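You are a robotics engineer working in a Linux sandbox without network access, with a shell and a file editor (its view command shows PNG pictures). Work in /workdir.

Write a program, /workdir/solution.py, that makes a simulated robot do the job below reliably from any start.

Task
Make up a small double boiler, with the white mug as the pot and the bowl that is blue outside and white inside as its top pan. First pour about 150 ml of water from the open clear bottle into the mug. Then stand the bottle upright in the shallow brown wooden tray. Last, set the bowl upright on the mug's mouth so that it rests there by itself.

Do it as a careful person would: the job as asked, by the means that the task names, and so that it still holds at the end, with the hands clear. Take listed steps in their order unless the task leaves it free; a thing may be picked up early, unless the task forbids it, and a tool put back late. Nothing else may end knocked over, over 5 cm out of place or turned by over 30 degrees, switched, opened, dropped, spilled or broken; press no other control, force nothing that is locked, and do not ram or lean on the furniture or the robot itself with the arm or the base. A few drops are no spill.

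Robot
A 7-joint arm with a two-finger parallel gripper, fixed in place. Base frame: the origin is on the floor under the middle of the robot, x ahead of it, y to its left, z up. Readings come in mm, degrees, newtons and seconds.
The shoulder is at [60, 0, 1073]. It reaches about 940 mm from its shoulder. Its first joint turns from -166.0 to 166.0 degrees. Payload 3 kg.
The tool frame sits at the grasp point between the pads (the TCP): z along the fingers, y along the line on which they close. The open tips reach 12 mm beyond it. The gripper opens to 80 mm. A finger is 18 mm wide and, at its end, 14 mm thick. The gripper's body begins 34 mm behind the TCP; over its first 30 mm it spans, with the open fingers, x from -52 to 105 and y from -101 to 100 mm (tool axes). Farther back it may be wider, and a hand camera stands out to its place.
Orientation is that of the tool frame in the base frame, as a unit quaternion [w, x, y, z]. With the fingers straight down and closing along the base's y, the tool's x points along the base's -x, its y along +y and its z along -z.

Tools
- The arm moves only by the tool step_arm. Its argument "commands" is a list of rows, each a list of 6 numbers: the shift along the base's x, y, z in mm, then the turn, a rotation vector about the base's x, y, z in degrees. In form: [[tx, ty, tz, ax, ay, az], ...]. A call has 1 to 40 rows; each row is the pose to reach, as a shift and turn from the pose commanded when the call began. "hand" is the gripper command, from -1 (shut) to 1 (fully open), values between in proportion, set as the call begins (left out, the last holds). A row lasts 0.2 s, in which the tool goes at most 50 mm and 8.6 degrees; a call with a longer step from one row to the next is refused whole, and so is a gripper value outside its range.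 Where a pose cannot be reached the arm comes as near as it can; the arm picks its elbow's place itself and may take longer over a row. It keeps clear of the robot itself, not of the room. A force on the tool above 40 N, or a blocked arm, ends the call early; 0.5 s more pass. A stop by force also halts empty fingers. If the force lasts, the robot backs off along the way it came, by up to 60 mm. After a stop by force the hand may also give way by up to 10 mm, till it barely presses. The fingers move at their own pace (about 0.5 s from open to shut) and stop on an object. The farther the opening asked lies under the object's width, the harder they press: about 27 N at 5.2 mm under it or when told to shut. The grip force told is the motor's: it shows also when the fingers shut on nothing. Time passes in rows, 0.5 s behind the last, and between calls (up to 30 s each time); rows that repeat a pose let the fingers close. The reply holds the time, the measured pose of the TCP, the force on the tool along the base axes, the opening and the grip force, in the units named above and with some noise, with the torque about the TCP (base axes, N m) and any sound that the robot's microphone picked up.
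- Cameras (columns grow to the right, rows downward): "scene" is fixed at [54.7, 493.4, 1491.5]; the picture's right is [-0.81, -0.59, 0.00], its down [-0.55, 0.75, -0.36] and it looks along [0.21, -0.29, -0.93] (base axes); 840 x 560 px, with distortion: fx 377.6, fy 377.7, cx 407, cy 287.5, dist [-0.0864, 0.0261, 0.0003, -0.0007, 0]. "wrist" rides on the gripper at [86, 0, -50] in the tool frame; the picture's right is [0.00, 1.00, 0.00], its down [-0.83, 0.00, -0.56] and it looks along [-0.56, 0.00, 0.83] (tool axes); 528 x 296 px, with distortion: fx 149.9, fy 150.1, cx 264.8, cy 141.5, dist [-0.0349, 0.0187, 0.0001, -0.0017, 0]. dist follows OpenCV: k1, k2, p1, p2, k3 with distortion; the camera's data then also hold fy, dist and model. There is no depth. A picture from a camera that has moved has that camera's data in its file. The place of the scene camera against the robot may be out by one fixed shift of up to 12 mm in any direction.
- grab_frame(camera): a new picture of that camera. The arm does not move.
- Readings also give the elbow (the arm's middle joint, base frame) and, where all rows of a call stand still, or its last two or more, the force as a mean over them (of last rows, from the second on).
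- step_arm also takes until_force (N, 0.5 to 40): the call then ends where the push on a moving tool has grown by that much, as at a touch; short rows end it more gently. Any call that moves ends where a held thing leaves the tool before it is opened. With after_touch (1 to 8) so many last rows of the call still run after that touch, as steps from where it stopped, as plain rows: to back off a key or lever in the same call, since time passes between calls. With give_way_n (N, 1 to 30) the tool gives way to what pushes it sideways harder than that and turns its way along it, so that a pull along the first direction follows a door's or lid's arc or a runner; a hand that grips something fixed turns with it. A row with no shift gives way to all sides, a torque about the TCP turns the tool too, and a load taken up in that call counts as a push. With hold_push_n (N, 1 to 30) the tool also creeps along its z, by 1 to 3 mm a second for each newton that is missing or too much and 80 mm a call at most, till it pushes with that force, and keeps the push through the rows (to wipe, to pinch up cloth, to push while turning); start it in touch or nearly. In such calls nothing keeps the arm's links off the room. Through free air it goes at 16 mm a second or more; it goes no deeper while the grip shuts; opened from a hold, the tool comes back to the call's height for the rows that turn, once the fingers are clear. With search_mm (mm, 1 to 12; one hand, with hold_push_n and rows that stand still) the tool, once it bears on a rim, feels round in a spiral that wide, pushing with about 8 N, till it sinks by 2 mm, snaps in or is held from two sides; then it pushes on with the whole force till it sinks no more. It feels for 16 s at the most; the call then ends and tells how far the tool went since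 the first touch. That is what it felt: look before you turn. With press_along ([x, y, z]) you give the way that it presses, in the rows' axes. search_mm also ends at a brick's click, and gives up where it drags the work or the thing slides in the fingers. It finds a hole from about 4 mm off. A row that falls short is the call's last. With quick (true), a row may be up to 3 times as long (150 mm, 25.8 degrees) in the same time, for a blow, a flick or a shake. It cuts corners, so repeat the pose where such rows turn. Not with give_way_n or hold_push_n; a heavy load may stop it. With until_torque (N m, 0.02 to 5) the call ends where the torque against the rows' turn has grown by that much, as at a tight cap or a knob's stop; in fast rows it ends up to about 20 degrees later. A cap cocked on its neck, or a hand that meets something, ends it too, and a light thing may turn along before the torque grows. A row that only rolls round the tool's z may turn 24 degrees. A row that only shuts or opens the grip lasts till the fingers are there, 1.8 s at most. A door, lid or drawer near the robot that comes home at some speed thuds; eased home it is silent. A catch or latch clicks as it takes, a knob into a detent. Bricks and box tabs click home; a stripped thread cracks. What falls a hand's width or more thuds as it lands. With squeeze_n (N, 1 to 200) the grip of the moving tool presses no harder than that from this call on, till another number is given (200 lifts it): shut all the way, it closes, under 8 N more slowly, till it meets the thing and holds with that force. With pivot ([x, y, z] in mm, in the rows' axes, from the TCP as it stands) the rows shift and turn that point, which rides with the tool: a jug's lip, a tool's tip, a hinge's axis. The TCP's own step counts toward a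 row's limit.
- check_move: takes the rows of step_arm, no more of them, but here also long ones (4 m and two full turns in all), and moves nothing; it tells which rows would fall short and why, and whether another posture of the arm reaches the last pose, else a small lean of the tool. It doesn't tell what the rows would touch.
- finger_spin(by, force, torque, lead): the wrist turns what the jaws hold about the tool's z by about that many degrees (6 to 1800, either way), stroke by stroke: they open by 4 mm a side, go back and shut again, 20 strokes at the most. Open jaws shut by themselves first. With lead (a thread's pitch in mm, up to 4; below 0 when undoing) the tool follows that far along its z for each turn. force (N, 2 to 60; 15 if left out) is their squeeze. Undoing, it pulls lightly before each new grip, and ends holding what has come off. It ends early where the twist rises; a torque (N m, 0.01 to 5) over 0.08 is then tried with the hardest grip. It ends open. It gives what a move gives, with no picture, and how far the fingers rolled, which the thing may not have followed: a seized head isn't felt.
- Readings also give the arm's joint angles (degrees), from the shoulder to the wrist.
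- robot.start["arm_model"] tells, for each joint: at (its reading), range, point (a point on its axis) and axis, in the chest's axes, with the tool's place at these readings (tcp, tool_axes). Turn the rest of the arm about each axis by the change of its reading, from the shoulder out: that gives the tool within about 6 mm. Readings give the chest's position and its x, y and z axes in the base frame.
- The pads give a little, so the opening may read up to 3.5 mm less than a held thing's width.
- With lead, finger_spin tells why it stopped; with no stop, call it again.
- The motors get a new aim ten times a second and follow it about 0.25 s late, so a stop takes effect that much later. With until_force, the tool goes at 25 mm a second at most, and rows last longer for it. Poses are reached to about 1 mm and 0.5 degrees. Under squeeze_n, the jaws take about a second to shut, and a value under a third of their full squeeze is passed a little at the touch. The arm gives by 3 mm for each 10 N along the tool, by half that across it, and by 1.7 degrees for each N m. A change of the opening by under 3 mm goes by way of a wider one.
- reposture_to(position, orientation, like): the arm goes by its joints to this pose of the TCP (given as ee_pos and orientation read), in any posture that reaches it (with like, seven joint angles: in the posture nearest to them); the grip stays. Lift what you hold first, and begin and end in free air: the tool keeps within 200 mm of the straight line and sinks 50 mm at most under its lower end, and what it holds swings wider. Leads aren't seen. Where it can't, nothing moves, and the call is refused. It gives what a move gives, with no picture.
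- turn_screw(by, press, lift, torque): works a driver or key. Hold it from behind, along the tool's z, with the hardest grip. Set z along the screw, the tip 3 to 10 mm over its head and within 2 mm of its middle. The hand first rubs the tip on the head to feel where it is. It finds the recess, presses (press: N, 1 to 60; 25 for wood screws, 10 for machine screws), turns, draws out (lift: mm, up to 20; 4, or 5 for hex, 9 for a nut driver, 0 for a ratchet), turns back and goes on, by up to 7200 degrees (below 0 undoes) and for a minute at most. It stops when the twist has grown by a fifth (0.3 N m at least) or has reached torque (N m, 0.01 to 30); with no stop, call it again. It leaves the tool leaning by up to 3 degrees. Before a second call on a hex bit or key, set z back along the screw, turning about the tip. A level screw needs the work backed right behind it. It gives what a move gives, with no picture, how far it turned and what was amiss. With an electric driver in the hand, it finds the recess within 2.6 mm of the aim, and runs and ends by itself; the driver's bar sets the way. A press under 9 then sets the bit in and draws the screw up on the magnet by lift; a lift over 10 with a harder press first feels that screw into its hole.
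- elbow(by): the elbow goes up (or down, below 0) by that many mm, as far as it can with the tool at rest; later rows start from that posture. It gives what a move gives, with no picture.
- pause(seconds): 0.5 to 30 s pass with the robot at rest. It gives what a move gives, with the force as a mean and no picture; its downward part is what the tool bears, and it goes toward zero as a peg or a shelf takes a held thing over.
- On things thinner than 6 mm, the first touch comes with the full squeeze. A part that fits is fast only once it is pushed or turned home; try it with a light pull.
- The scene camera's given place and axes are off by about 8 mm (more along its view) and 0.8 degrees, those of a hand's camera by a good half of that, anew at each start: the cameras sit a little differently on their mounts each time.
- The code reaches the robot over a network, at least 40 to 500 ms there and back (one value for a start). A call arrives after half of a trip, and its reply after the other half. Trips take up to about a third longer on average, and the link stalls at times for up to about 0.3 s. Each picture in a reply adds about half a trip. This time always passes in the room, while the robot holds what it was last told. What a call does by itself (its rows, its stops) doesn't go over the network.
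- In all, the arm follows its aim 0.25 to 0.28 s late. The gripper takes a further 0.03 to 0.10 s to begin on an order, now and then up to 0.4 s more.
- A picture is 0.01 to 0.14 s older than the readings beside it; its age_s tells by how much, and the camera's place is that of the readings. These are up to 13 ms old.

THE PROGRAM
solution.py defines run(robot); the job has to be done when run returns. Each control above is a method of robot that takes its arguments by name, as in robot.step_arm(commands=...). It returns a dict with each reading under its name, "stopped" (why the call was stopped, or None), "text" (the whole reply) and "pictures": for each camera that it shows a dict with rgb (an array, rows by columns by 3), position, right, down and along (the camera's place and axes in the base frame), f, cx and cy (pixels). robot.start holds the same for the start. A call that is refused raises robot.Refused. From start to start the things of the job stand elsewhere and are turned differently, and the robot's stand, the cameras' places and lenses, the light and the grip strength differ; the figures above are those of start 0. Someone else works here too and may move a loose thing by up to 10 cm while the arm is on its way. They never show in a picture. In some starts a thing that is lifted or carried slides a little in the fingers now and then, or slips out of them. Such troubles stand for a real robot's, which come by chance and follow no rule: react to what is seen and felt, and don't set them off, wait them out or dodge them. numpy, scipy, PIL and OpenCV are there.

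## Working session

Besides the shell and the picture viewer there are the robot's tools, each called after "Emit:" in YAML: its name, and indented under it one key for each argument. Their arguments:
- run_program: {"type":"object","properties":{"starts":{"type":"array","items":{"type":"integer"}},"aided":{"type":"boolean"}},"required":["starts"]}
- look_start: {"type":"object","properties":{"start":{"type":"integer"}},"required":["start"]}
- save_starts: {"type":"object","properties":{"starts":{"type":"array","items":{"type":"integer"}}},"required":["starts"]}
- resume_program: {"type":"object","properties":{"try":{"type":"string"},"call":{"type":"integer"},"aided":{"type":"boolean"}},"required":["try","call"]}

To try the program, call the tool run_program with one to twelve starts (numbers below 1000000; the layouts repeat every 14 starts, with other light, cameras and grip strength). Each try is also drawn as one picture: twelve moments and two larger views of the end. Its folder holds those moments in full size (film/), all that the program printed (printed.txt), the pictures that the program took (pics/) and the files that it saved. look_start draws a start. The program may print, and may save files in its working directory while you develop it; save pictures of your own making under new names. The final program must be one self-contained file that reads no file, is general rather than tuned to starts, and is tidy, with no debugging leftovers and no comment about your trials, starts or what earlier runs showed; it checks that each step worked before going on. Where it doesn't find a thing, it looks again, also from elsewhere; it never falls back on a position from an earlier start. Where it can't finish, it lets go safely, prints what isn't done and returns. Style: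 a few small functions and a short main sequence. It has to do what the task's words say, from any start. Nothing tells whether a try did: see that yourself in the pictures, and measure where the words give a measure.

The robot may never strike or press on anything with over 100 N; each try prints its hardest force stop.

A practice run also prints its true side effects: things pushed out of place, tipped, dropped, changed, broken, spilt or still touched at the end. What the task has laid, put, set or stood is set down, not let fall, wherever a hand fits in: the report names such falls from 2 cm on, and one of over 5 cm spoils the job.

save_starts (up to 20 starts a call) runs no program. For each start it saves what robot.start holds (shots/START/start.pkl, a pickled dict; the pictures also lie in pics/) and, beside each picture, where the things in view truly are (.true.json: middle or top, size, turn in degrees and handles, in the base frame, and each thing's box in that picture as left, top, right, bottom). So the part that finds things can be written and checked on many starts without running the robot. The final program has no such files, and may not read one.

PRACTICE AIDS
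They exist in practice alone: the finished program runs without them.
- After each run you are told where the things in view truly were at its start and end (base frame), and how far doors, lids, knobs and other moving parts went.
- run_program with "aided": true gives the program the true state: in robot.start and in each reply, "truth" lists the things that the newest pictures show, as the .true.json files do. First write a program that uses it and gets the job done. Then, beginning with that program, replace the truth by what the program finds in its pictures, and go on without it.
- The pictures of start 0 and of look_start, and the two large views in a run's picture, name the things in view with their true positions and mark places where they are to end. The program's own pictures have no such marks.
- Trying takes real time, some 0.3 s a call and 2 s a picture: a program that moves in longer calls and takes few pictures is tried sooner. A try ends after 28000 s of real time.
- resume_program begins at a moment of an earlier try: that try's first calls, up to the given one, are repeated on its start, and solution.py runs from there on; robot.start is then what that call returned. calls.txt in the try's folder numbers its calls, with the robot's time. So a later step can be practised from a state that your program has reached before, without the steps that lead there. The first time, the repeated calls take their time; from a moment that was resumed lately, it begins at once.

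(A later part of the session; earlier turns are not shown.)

View /tmp/m0.png

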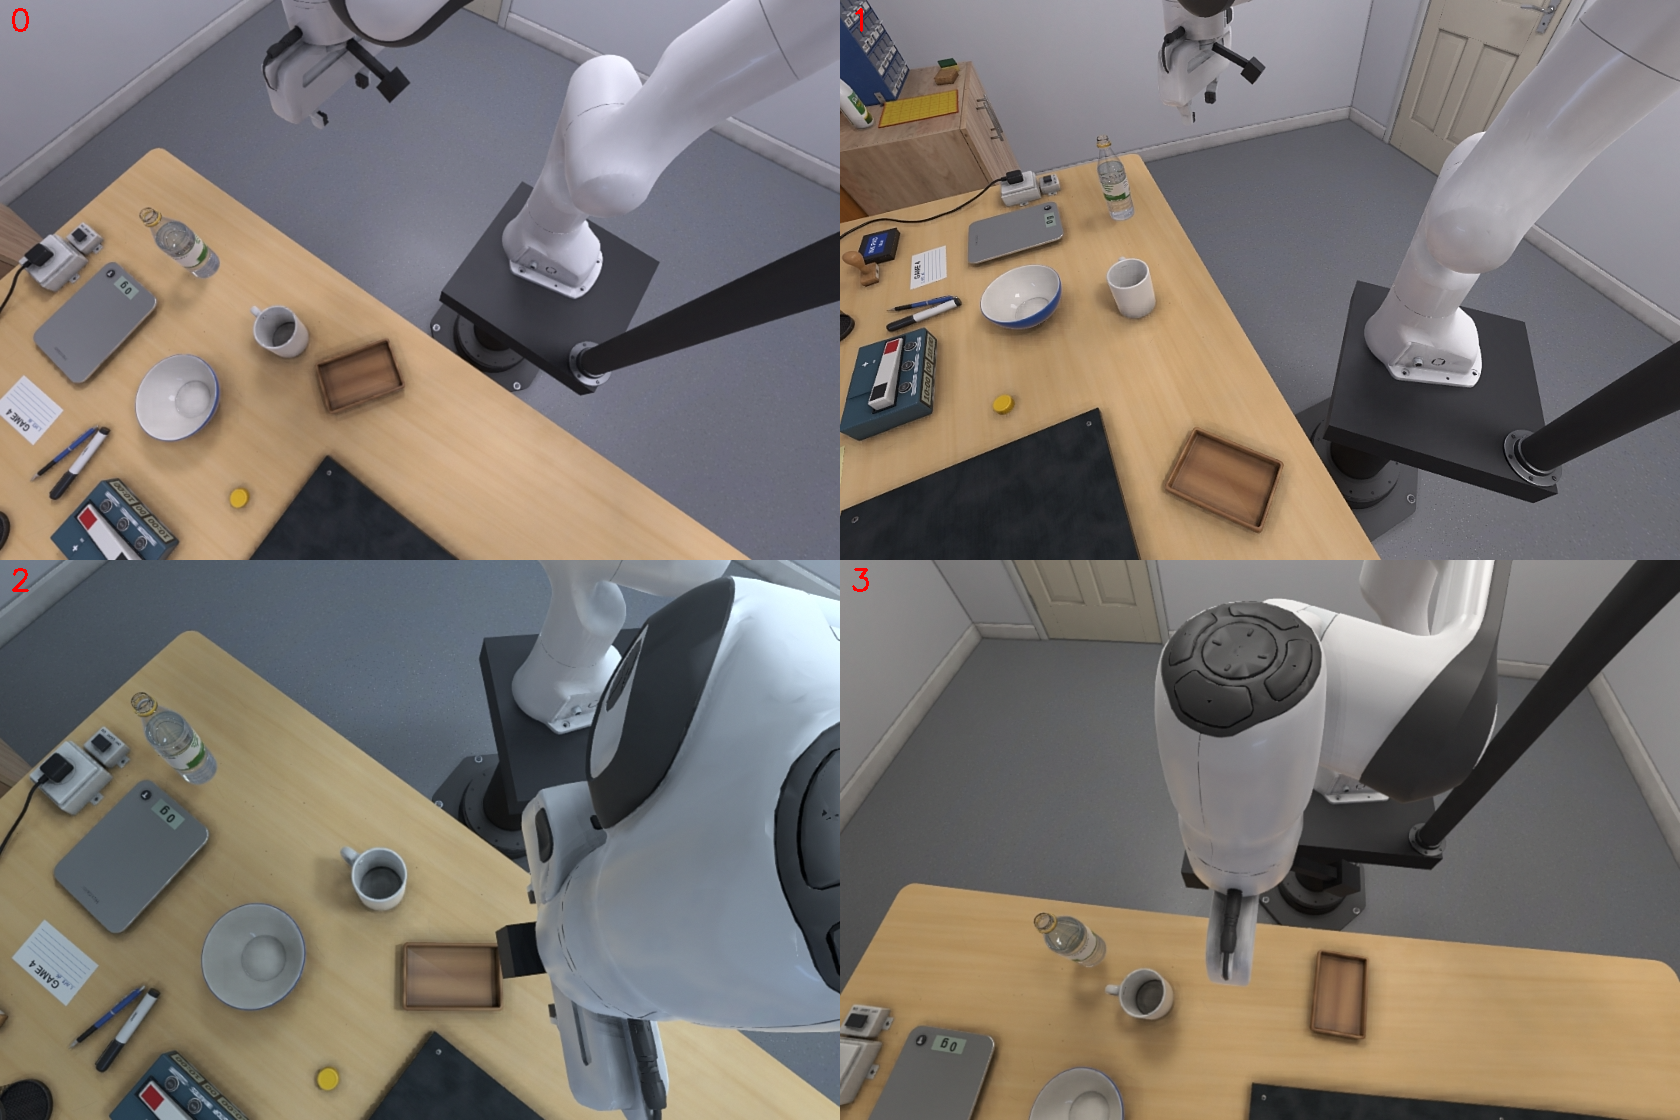

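View /tmp/m1.png

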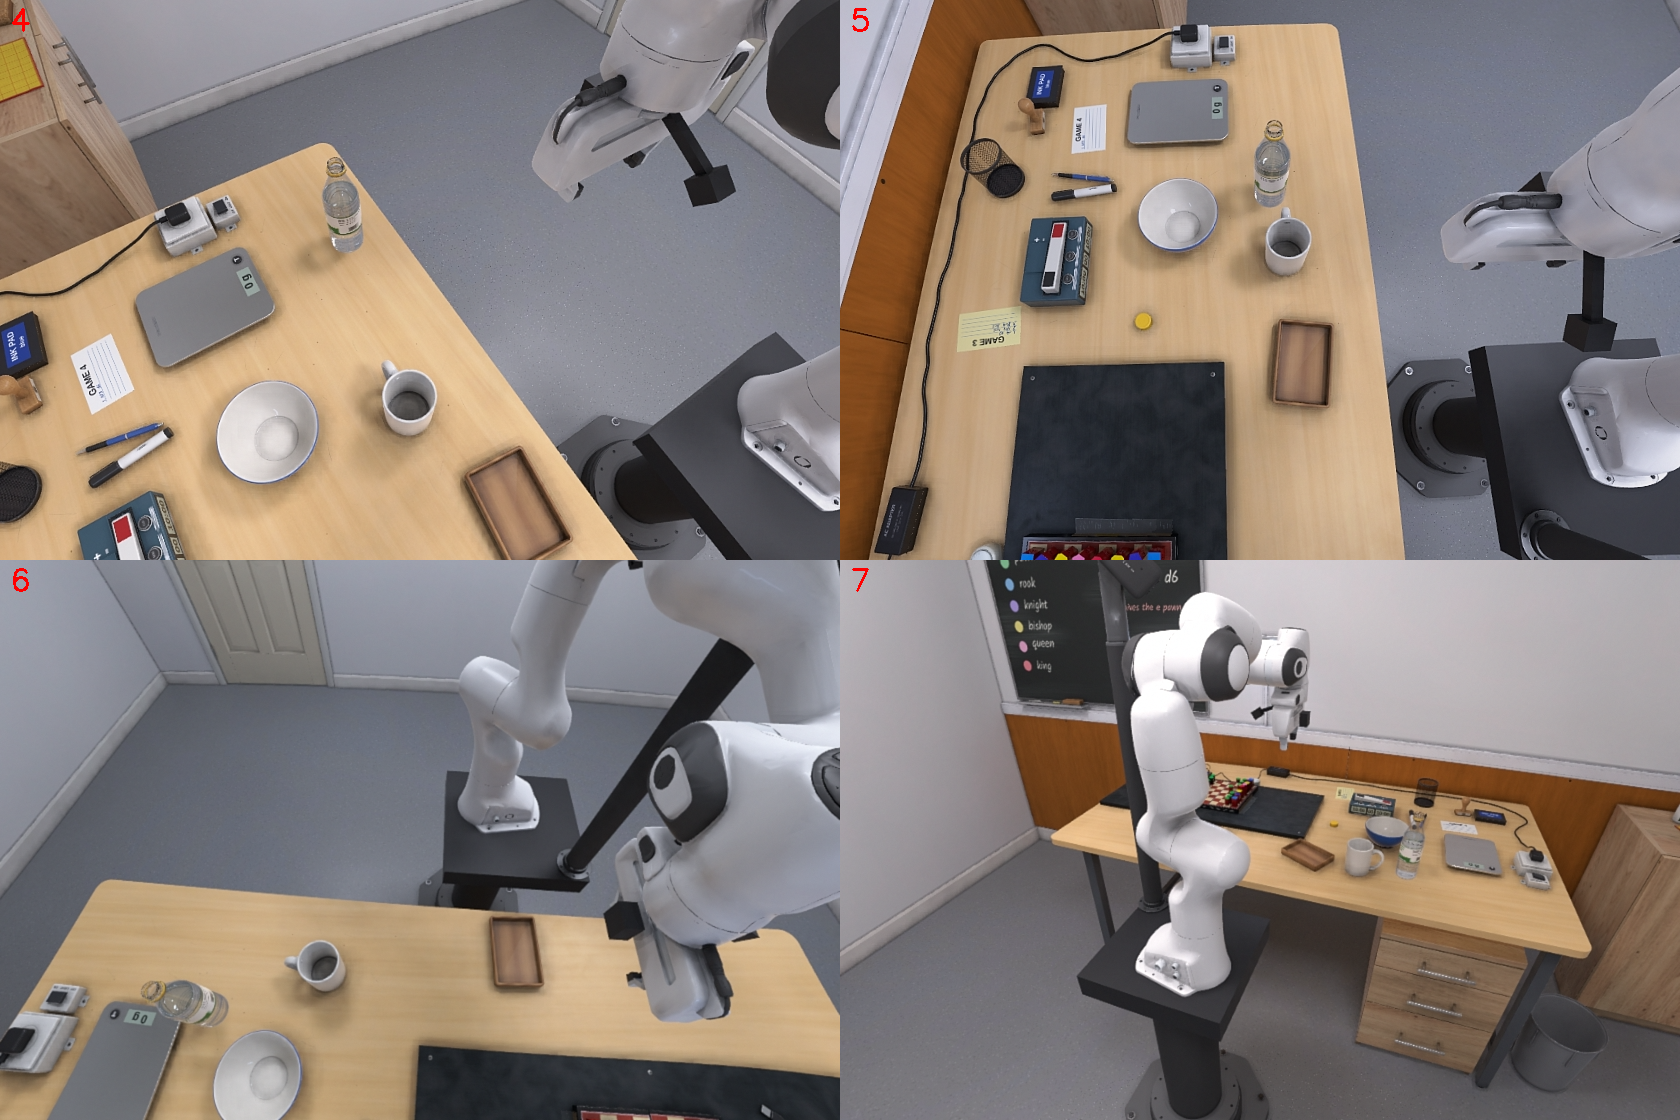

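View /tmp/m2.png

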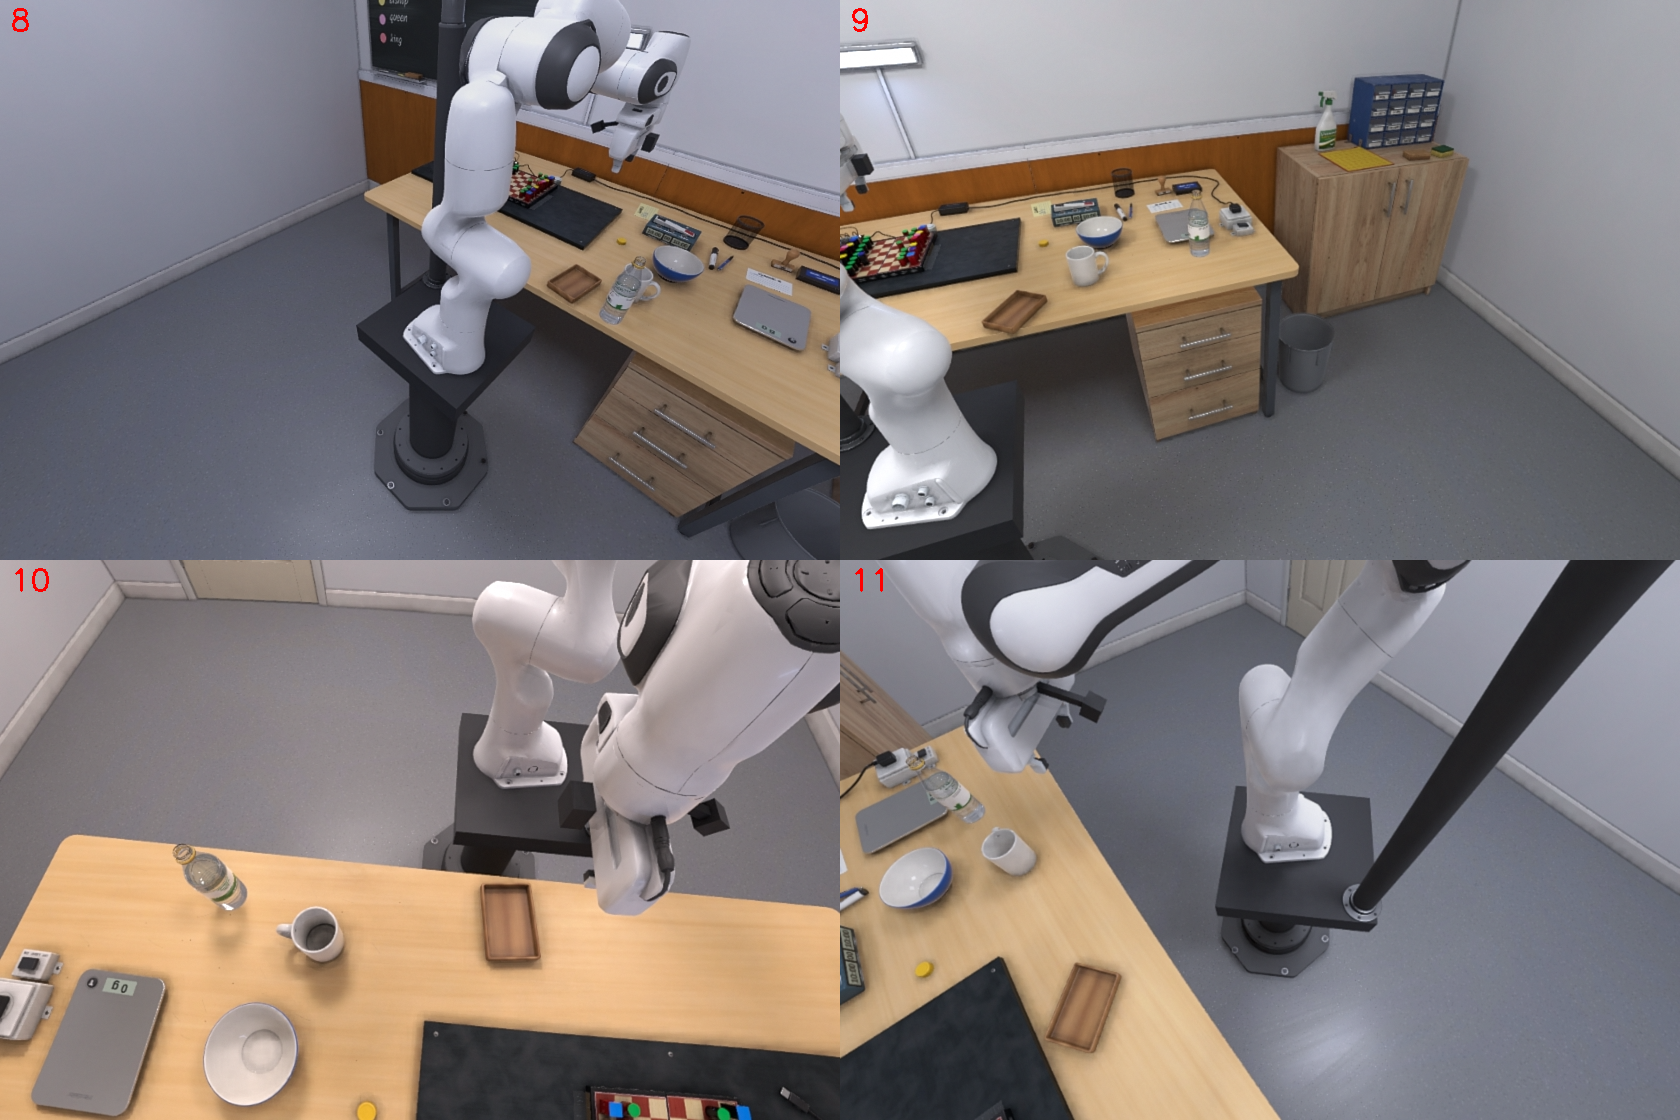

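View /tmp/m3.png

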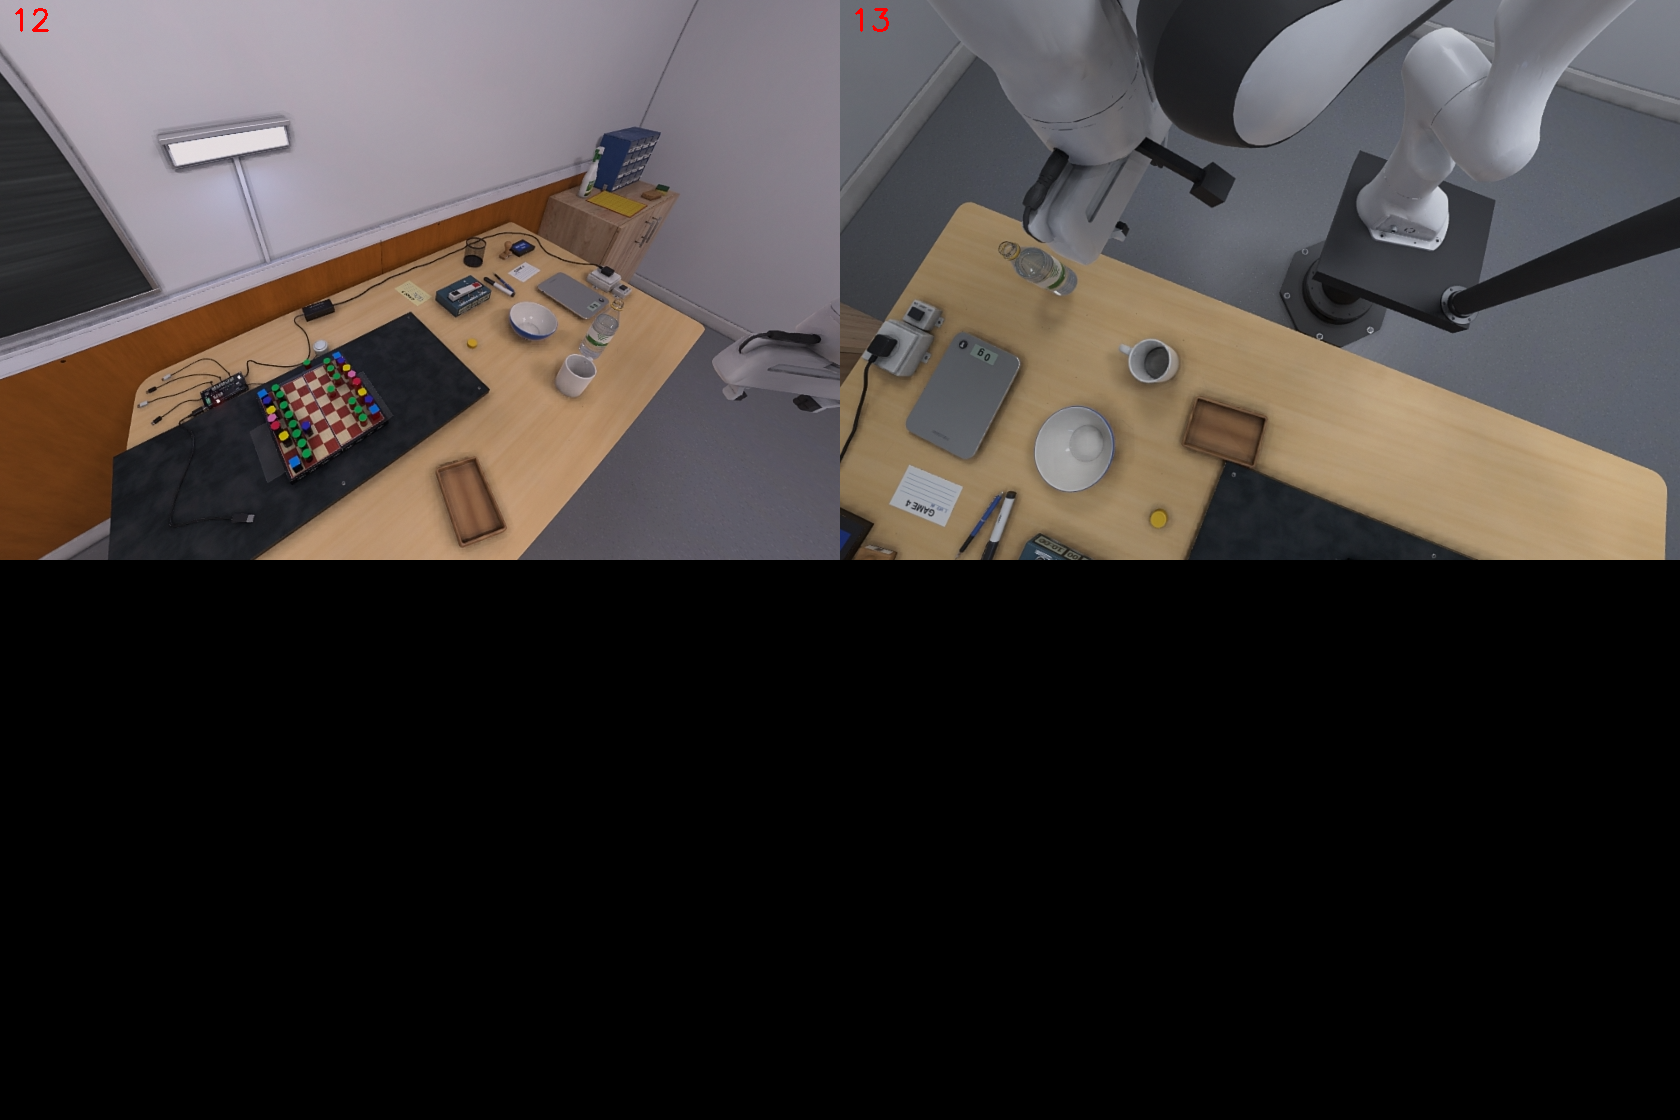

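```bash
cd /workdir; cat > solution.py <<'EOF'
import numpy as np, pickle, time
from scipy.spatial.transform import Rotation as Rot

def pose(r):
    w,x,y,z=r['orientation']
    return np.array(r['ee_pos'],float), Rot.from_quat([x,y,z,w])

def go(robot, r, p, R, **kw):
    p0,R0=pose(r)
    d=np.array(p)-p0; a=(R*R0.inv()).as_rotvec(degrees=True)
    n=int(max(np.linalg.norm(d)/40,np.linalg.norm(a)/7))+1
    rows=[list(np.r_[d,a]*(i+1)/n) for i in range(n)]
    return robot.step_arm(commands=rows, **kw)

def run(robot):
    r=robot.start
    print([k for k in dir(robot) if not k.startswith('_')])
    T={t['name']:t for t in r['truth']} if isinstance(r['truth'],list) else r['truth']
    print(T)
    for s in (0.5,0.5,1,1,2,2,2,5,5,5,10,10,30,30):
        q=robot.pause(seconds=s); print(s,q['time'],q['wrist_force'],q['moment'])
    print(q['text']); print(q.keys())
    down=Rot.from_quat([0,1,0,0])
    out=[]
    for p,yaw,tilt in (([420,480,1150],50,-20),([400,520,1050],50,-30),([500,450,1050],0,-30),([350,600,1000],90,-30)):
        R=Rot.from_euler('z',yaw,degrees=True)*Rot.from_euler('y',-tilt,degrees=True)*down
        t=time.time()
        r=go(robot,r,p,R)
        print(time.time()-t, r['text'], list(r['pictures']))
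        for s in (2,2,2,5):
            q=robot.pause(seconds=s); print(s,q['time'],q['wrist_force'],q['moment'])
        g=robot.grab_frame(camera='wrist'); print(g['text'], g.keys())
    print(robot.check_move(commands=[[600,0,0,0,0,0],[0,0,0,0,0,0]]))
EOF
```

```text
(no output)
```

Emit:
run_program:
  starts: [0]
  aided: true

```text
start 0: the program ran to its end; ended at 188 s after 39 calls; force stops 0; side effects: none; picture: runs/002_start0/film.png
truly, at the start (base frame, mm): water bottle middle [611.0, 469.0, 846.0], turned -28.0 degrees; mug middle [368.0, 480.0, 787.0], turned 0.0 degrees; piece tray top [190.0, 454.0, 745.0], turned -124.0 degrees; bowl middle [420.0, 680.0, 774.0], turned 0.0 degrees
truly, at the end (base frame, mm): water bottle middle [611.0, 469.0, 846.0], turned -28.0 degrees; mug middle [368.0, 480.0, 787.0], turned 0.0 degrees; piece tray top [190.0, 454.0, 745.0], turned -124.0 degrees; bowl middle [420.0, 680.0, 774.0], turned 0.0 degrees; lid middle [230.0, 750.0, 746.0], turned 0.0 degrees; piece tray middle [190.0, 454.0, 751.0], turned -124.0 degrees; clock minutes key middle [350.0, 886.0, 787.0], slid to -0.0 (shut 0.0, open 2.0); clock start key middle [305.0, 886.0, 787.0], slid to -0.0 (shut 0.0, open 2.0); clock clear key middle [395.0, 886.0, 787.0], slid to -0.0 (shut 0.0, open 2.0); clock rocker middle [349.0, 913.0, 787.0], turned to 6.0 degrees (shut -6.0, open 6.0); chess clock middle [350.0, 920.0, 764.0], turned 0.0 degrees; clock battery lid middle [350.0, 951.0, 787.0], turned to -0.0 degrees (shut 0.0, open 110.0); marker pen middle [510.0, 890.0, 749.0], turned 97.0 degrees; pen middle [550.0, 900.0, 745.0], turned 80.0 degrees; kitchen scale middle [705.0, 695.0, 749.0], turned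 0.0 degrees
truly, parts that move: kitchen scale tare button slides from 0 (shut) to 2 (open) mm: -0 at the start, -0 to -0 on the way, -0 at the end; clock minutes key slides from 0 (shut) to 2 (open) mm: -0 at the start, -0 to -0 on the way, -0 at the end; clock clear key slides from 0 (shut) to 2 (open) mm: -0 at the start, -0 to -0 on the way, -0 at the end; clock start key slides from 0 (shut) to 2 (open) mm: -0 at the start, -0 to -0 on the way, -0 at the end; clock rocker turns from -6 (shut) to 6 (open) degrees: 6 at the start, 6 to 6 on the way, 6 at the end; clock battery lid turns from 0 (shut) to 110 (open) degrees: -0 at the start, -0 to -0 on the way, -0 at the end
 1: the arm is stretched; short by 545.0 mm and 0.0 degrees; another posture of the arm reaches the last pose)', 'truth': [{'name': 'water bottle', 'centre': [611.0, 469.0, 846.0], 'size': [64.0, 64.0, 213.0], 'yaw': -28.0, 'tilt': 0, 'foot_top_z': [740.0, 953.0]}, {'name': 'mug', 'centre': [368.0, 480.0, 787.0], 'size': [116.0, 78.0, 95.0], 'yaw': 0.0, 'tilt': 0, 'foot_top_z': [740.0, 835.0], 'handles': [[422.0, 480.0, 795.0]]}, {'name': 'piece tray', 'top': [190.0, 454.0, 745.0], 'size': [136.0, 86.0], 'yaw': -124.0}, {'name': 'bowl', 'centre': [420.0, 680.0, 774.0], 'size': [150.0, 148.0, 68.0], 'yaw': 0.0, 'tilt': 0, 'foot_top_z': [740.0, 808.0]}, {'name': 'lid', 'centre': [230.0, 750.0, 746.0], 'size': [32.0, 32.0, 13.0], 'yaw': 0.0, 'tilt': 0, 'foot_top_z': [740.0, 753.0]}, {'name': 'piece tray', 'centre': [190.0, 454.0, 751.0], 'size': [150.0, 100.0, 22.0], 'yaw': -124.0, 'tilt': 0, 'foot_top_z': [740.0, 762.0]}, {'name': 'clock minutes key', 'centre': [350.0, 886.0, 787.0], 'handles': [[350.0, 886.0, 788.0]], 'moves': 'slides', 'axis': [0.0, 0.0, -1.0], 'now': -0.0, 'shut_open': [0.0, 2.0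]}, {'name': 'clock start key', 'centre': [305.0, 886.0, 787.0], 'handles': [[305.0, 886.0, 788.0]], 'moves': 'slides', 'axis': [0.0, 0.0, -1.0], 'now': -0.0, 'shut_open': [0.0, 2.0]}, {'name': 'clock clear key', 'centre': [395.0, 886.0, 787.0], 'handles': [[395.0, 886.0, 788.0]], 'moves': 'slides', 'axis': [0.0, 0.0, -1.0], 'now': -0.0, 'shut_open': [0.0, 2.0]}, {'name': 'clock rocker', 'centre': [349.0, 913.0, 787.0], 'handles': [[296.0, 913.0, 803.0], [405.0, 913.0, 792.0]], 'moves': 'turns', 'axis': [0.0, 1.0, 0.0], 'pivot': [350.0, 913.0, 791.0], 'now': 6.0, 'shut_open': [-6.0, 6.0]}, {'name': 'chess clock', 'centre': [350.0, 920.0, 764.0], 'size': [170.0, 110.0, 48.0], 'yaw': 0.0, 'tilt': 0, 'foot_top_z': [740.0, 787.0]}, {'name': 'clock battery lid', 'centre': [350.0, 951.0, 787.0], 'handles': [[350.0, 934.0, 788.0]], 'moves': 'turns', 'axis': [-1.0, 0.0, 0.0], 'pivot': [350.0, 970.0, 787.0], 'now': -0.0, 'shut_open': [0.0, 110.0]}, {'name': 'marker pen', 'centre': [510.0, 890.0, 749.0], 'size': [135.0, 20.0, 18.0], 'yaw': 97.0, 'tilt': 0, 'foot_top_z': [740.0, 758.0]}, {'name': 'pen', 'centre': [550.0, 900.0, 745.0], 'size': [142.0, 12.0, 10.0], 'yaw': 80.0, 'tilt': 0, 'foot_top_z': [740.0, 750.0]}, {'name': 'kitchen scale', 'centre': [705.0, 695.0, 749.0], 'size': [170.0, 220.0, 18.0], 'yaw': 0.0, 'tilt': 0, 'foot_top_z': [740.0, 758.0]}], 'pictures': {}}
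```

```bash
cd /workdir; ls runs/002_start0 runs/002_start0/pics; cut -c1-400 runs/002_start0/printed.txt | head -120; head -50 runs/002_start0/calls.txt | cut -c1-200
```

```text
runs/002_start0:
calls.txt
film
film.png
pics
printed.txt
solution.py

runs/002_start0/pics:
000_scene.json
000_scene.png
000_wrist.json
000_wrist.png
031_wrist.json
031_wrist.png
039_wrist.json
039_wrist.png
047_wrist.json
047_wrist.png
054_wrist.json
054_wrist.png
['Refused', 'start']
{'water bottle': {'name': 'water bottle', 'centre': [611.0, 469.0, 846.0], 'size': [64.0, 64.0, 213.0], 'yaw': -28.0, 'tilt': 0, 'foot_top_z': [740.0, 953.0]}, 'mug': {'name': 'mug', 'centre': [368.0, 480.0, 787.0], 'size': [116.0, 78.0, 95.0], 'yaw': 0.0, 'tilt': 0, 'foot_top_z': [740.0, 835.0], 'handles': [[422.0, 480.0, 795.0]]}, 'piece tray': {'name': 'piece tray', 'top': [190.0, 454.0, 745.0]
0.5 1.3 [-0.4, -0.4, -0.7] [0.02, 0.01, 0.0]
0.5 2.7 [0.1, -0.5, 0.7] [-0.01, 0.06, -0.01]
1 4.6 [-0.5, 0.1, -0.5] [0.0, 0.0, -0.02]
1 6.5 [0.7, -0.4, 0.5] [0.02, -0.01, -0.02]
2 9.4 [0.8, 0.0, -0.7] [0.01, -0.01, -0.02]
2 12.3 [0.1, 1.0, 0.6] [-0.04, 0.05, 0.03]
2 15.2 [-0.4, 0.2, 0.5] [-0.01, 0.04, 0.0]
5 21.1 [0.2, 0.7, 0.4] [-0.02, 0.01, -0.03]
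5 27.0 [-0.4, -0.2, -0.2] [-0.03, -0.01, -0.01]
5 32.9 [0.7, 0.0, -0.3] [0.0, 0.01, -0.01]
10 43.8 [-0.2, -1.1, -1.0] [0.0, -0.02, 0.0]
10 54.7 [0.2, -0.1, 0.0] [-0.02, 0.05, -0.01]
30 85.6 [-0.2, -0.4, -0.5] [0.01, 0.01, 0.02]
30 116.5 [1.2, -0.1, 0.0] [0.03, 0.03, 0.03]
time: 116.5
ee_pos: [387.9, 186.2, 1093.8]
orientation: [0.0, 0.0, 1.0, 0.0]
wrist_force: [1.2, -0.1, 0.0]
mean force: [0.01, 0.0, -0.01]
moment: [0.03, 0.03, 0.03]
width: 79.9
finger_force: 0.0
joint angles: [26.9, -31.5, 2.5, 146.1, 1.4, 65.4, 28.4]
elbow: [-24.9, -40.4, 1386.4]
chest position: [0.1, 0.0, 1073.1]
chest axes: [[1.0, 0.0, 0.0], [0.0, 1.0, 0.0], [0.0, 0.0, 1.0]]
dict_keys(['stopped', 'text', 'time', 'ee_pos', 'orientation', 'wrist_force', 'mean force', 'moment', 'width', 'finger_force', 'joint angles', 'elbow', 'chest position', 'chest axes', 'truth', 'pictures'])
2.2873950004577637 time: 119.0
ee_pos: [418.3, 479.0, 1150.9]
orientation: [-0.159, -0.417, 0.892, -0.072]
wrist_force: [0.9, 0.1, -0.2]
moment: [0.02, 0.01, -0.01]
width: 79.9
finger_force: 0.0
joint angles: [41.2, 22.9, 15.2, 73.8, -3.7, 104.0, 6.0]
elbow: [192.1, 144.5, 1332.5]
joints allow a turn about the tool's z of: [120.0, -240.0]
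chest position: [-0.0, -0.1, 1073.1]
chest axes: [[1.0, 0.0, 0.0001], [0.0, 1.0, 0.0001], [-0.0001, -0.0001, 1.0]] []
2 121.9 [0.1, 1.0, -0.7] [0.02, 0.0, 0.02]
2 124.8 [0.1, -0.6, -0.3] [0.01, -0.03, -0.04]
2 127.7 [0.1, 0.3, 0.4] [0.02, 0.01, -0.03]
5 133.6 [0.4, 0.1, 0.7] [0.01, 0.01, 0.03]
taken dict_keys(['stopped', 'text', 'taken', 'truth', 'pictures'])
1.5085341930389404 time: 135.7
ee_pos: [400.4, 520.1, 1049.5]
orientation: [-0.231, -0.407, 0.877, -0.112]
wrist_force: [0.5, -0.8, 1.5]
moment: [0.04, 0.0, 0.01]
width: 79.9
finger_force: 0.0
joint angles: [45.7, 37.5, 15.6, 66.1, -4.7, 107.0, 10.7]
elbow: [222.9, 196.8, 1274.5]
joints allow a turn about the tool's z of: [120.0, -240.0]
chest position: [0.1, -0.1, 1073.1]
chest axes: [[1.0, 0.0, 0.0], [0.0, 1.0, 0.0001], [0.0, -0.0001, 1.0]] []
2 138.6 [0.1, 0.0, 0.3] [-0.03, 0.01, 0.05]
2 141.5 [-0.6, -0.2, 0.1] [0.02, -0.01, 0.01]
2 144.4 [-0.6, 0.0, 0.7] [-0.02, 0.05, 0.02]
5 150.3 [-0.2, 0.0, -1.1] [0.01, 0.0, -0.03]
taken dict_keys(['stopped', 'text', 'taken', 'truth', 'pictures'])
2.447772741317749 time: 153.4
ee_pos: [501.0, 450.6, 1049.4]
orientation: [-0.261, 0.002, 0.965, 0.002]
wrist_force: [-0.6, -0.1, -0.7]
moment: [-0.01, -0.03, 0.0]
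width: 79.9
finger_force: 0.2
joint angles: [33.1, 31.6, 8.4, 76.3, 15.3, 95.5, 39.8]
elbow: [250.0, 138.1, 1301.5]
joints allow a turn about the tool's z of: [80.0, -280.0]
chest position: [0.1, 0.0, 1073.1]
chest axes: [[1.0, 0.0, 0.0], [0.0, 1.0, -0.0001], [0.0, 0.0001, 1.0]] []
2 156.3 [-0.1, 0.3, -0.4] [0.0, 0.02, 0.02]
2 159.2 [-0.4, -0.2, 0.5] [-0.02, 0.03, -0.01]
2 162.1 [-0.6, 0.9, -0.1] [0.02, 0.0, -0.01]
5 168.0 [0.0, -0.1, -0.5] [0.01, 0.02, 0.0]
taken dict_keys(['stopped', 'text', 'taken', 'truth', 'pictures'])
3.0976674556732178 time: 172.2
ee_pos: [350.6, 600.2, 999.7]
orientation: [0.183, 0.687, -0.679, 0.183]
wrist_force: [0.7, 0.5, -0.7]
moment: [-0.02, 0.05, 0.03]
width: 79.9
finger_force: 0.0
joint angles: [58.3, 49.5, 18.3, 53.7, -23.0, 107.3, -18.0]
elbow: [191.6, 262.1, 1220.0]
joints allow a turn about the tool's z of: [140.0, -200.0]
chest position: [0.2, 0.0, 1073.1]
chest axes: [[1.0, 0.0, -0.0001], [0.0, 1.0, 0.0], [0.0001, 0.0, 1.0]] []
2 175.1 [-0.3, -0.3, 0.0] [0.01, -0.02, 0.0]
2 178.0 [-0.4, -0.8, -0.6] [0.0, 0.01, 0.0]
2 180.9 [0.3, 0.0, -0.4] [0.01, -0.03, -0.04]
5 186.8 [0.3, -0.3, -0.3] [0.04, -0.04, 0.01]
taken dict_keys(['stopped', 'text', 'taken', 'truth', 'pictures'])
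{'stopped': None, 'text': 'would fall short: row 1, 2 (row 1: the arm is stretched; short by 545.0 mm and 0.0 degrees; another posture of the arm reaches the last pose)', 'would fall short': 'row 1, 2 (row 1: the arm is stretched; short by 545.0 mm and 0.0 degrees; another posture of the arm reaches the last pose)', 'truth': [{'name': 'water bottle', 'centre': [611.0, 469.0, 846.0], 'size': [64.0,
1 1.3 s pause
2 2.7 s pause
3 4.6 s pause
4 6.5 s pause
5 9.4 s pause
6 12.3 s pause
7 15.2 s pause
8 21.1 s pause
9 27.0 s pause
10 32.9 s pause
11 43.8 s pause
12 54.7 s pause
13 85.6 s pause
14 116.5 s pause
15 119.0 s step_arm
16 121.9 s pause
17 124.8 s pause
18 127.7 s pause
19 133.6 s pause
20 134.0 s grab_frame
21 135.7 s step_arm
22 138.6 s pause
23 141.5 s pause
24 144.4 s pause
25 150.3 s pause
26 150.7 s grab_frame
27 153.4 s step_arm
28 156.3 s pause
29 159.2 s pause
30 162.1 s pause
31 168.0 s pause
32 168.4 s grab_frame
33 172.2 s step_arm
34 175.1 s pause
35 178.0 s pause
36 180.9 s pause
37 186.8 s pause
38 187.2 s grab_frame
39 187.8 s check_move
```

```bash
cd /workdir; python3 -c "
import cv2,numpy as np
ims=[cv2.resize(cv2.imread(f'runs/002_start0/pics/{k}_wrist.png'),None,fx=1.6,fy=1.6,interpolation=cv2.INTER_CUBIC) for k in ('031','039','047','054')]
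cv2.imwrite('/tmp/a.png',np.vstack([np.hstack(ims[:2]),np.hstack(ims[2:])]))
import pickle
# close-ups of the bottle
out=[]
import json
for i in (1,4,5,2,10,9,7):
    t=json.load(open(f'shots/{i}/pics/000_scene.true.json'))['things'][0]['box']
    im=cv2.imread(f'shots/{i}/pics/000_scene.png')
    cx,cy=(t[0]+t[2])//2,(t[1]+t[3])//2
    c=im[cy-60:cy+60,cx-45:cx+45]
    out.append(cv2.resize(c,None,fx=2.7,fy=2.7,interpolation=cv2.INTER_CUBIC))
cv2.imwrite('/tmp/b.png',np.hstack(out))
"
```

```text
(no output)
```

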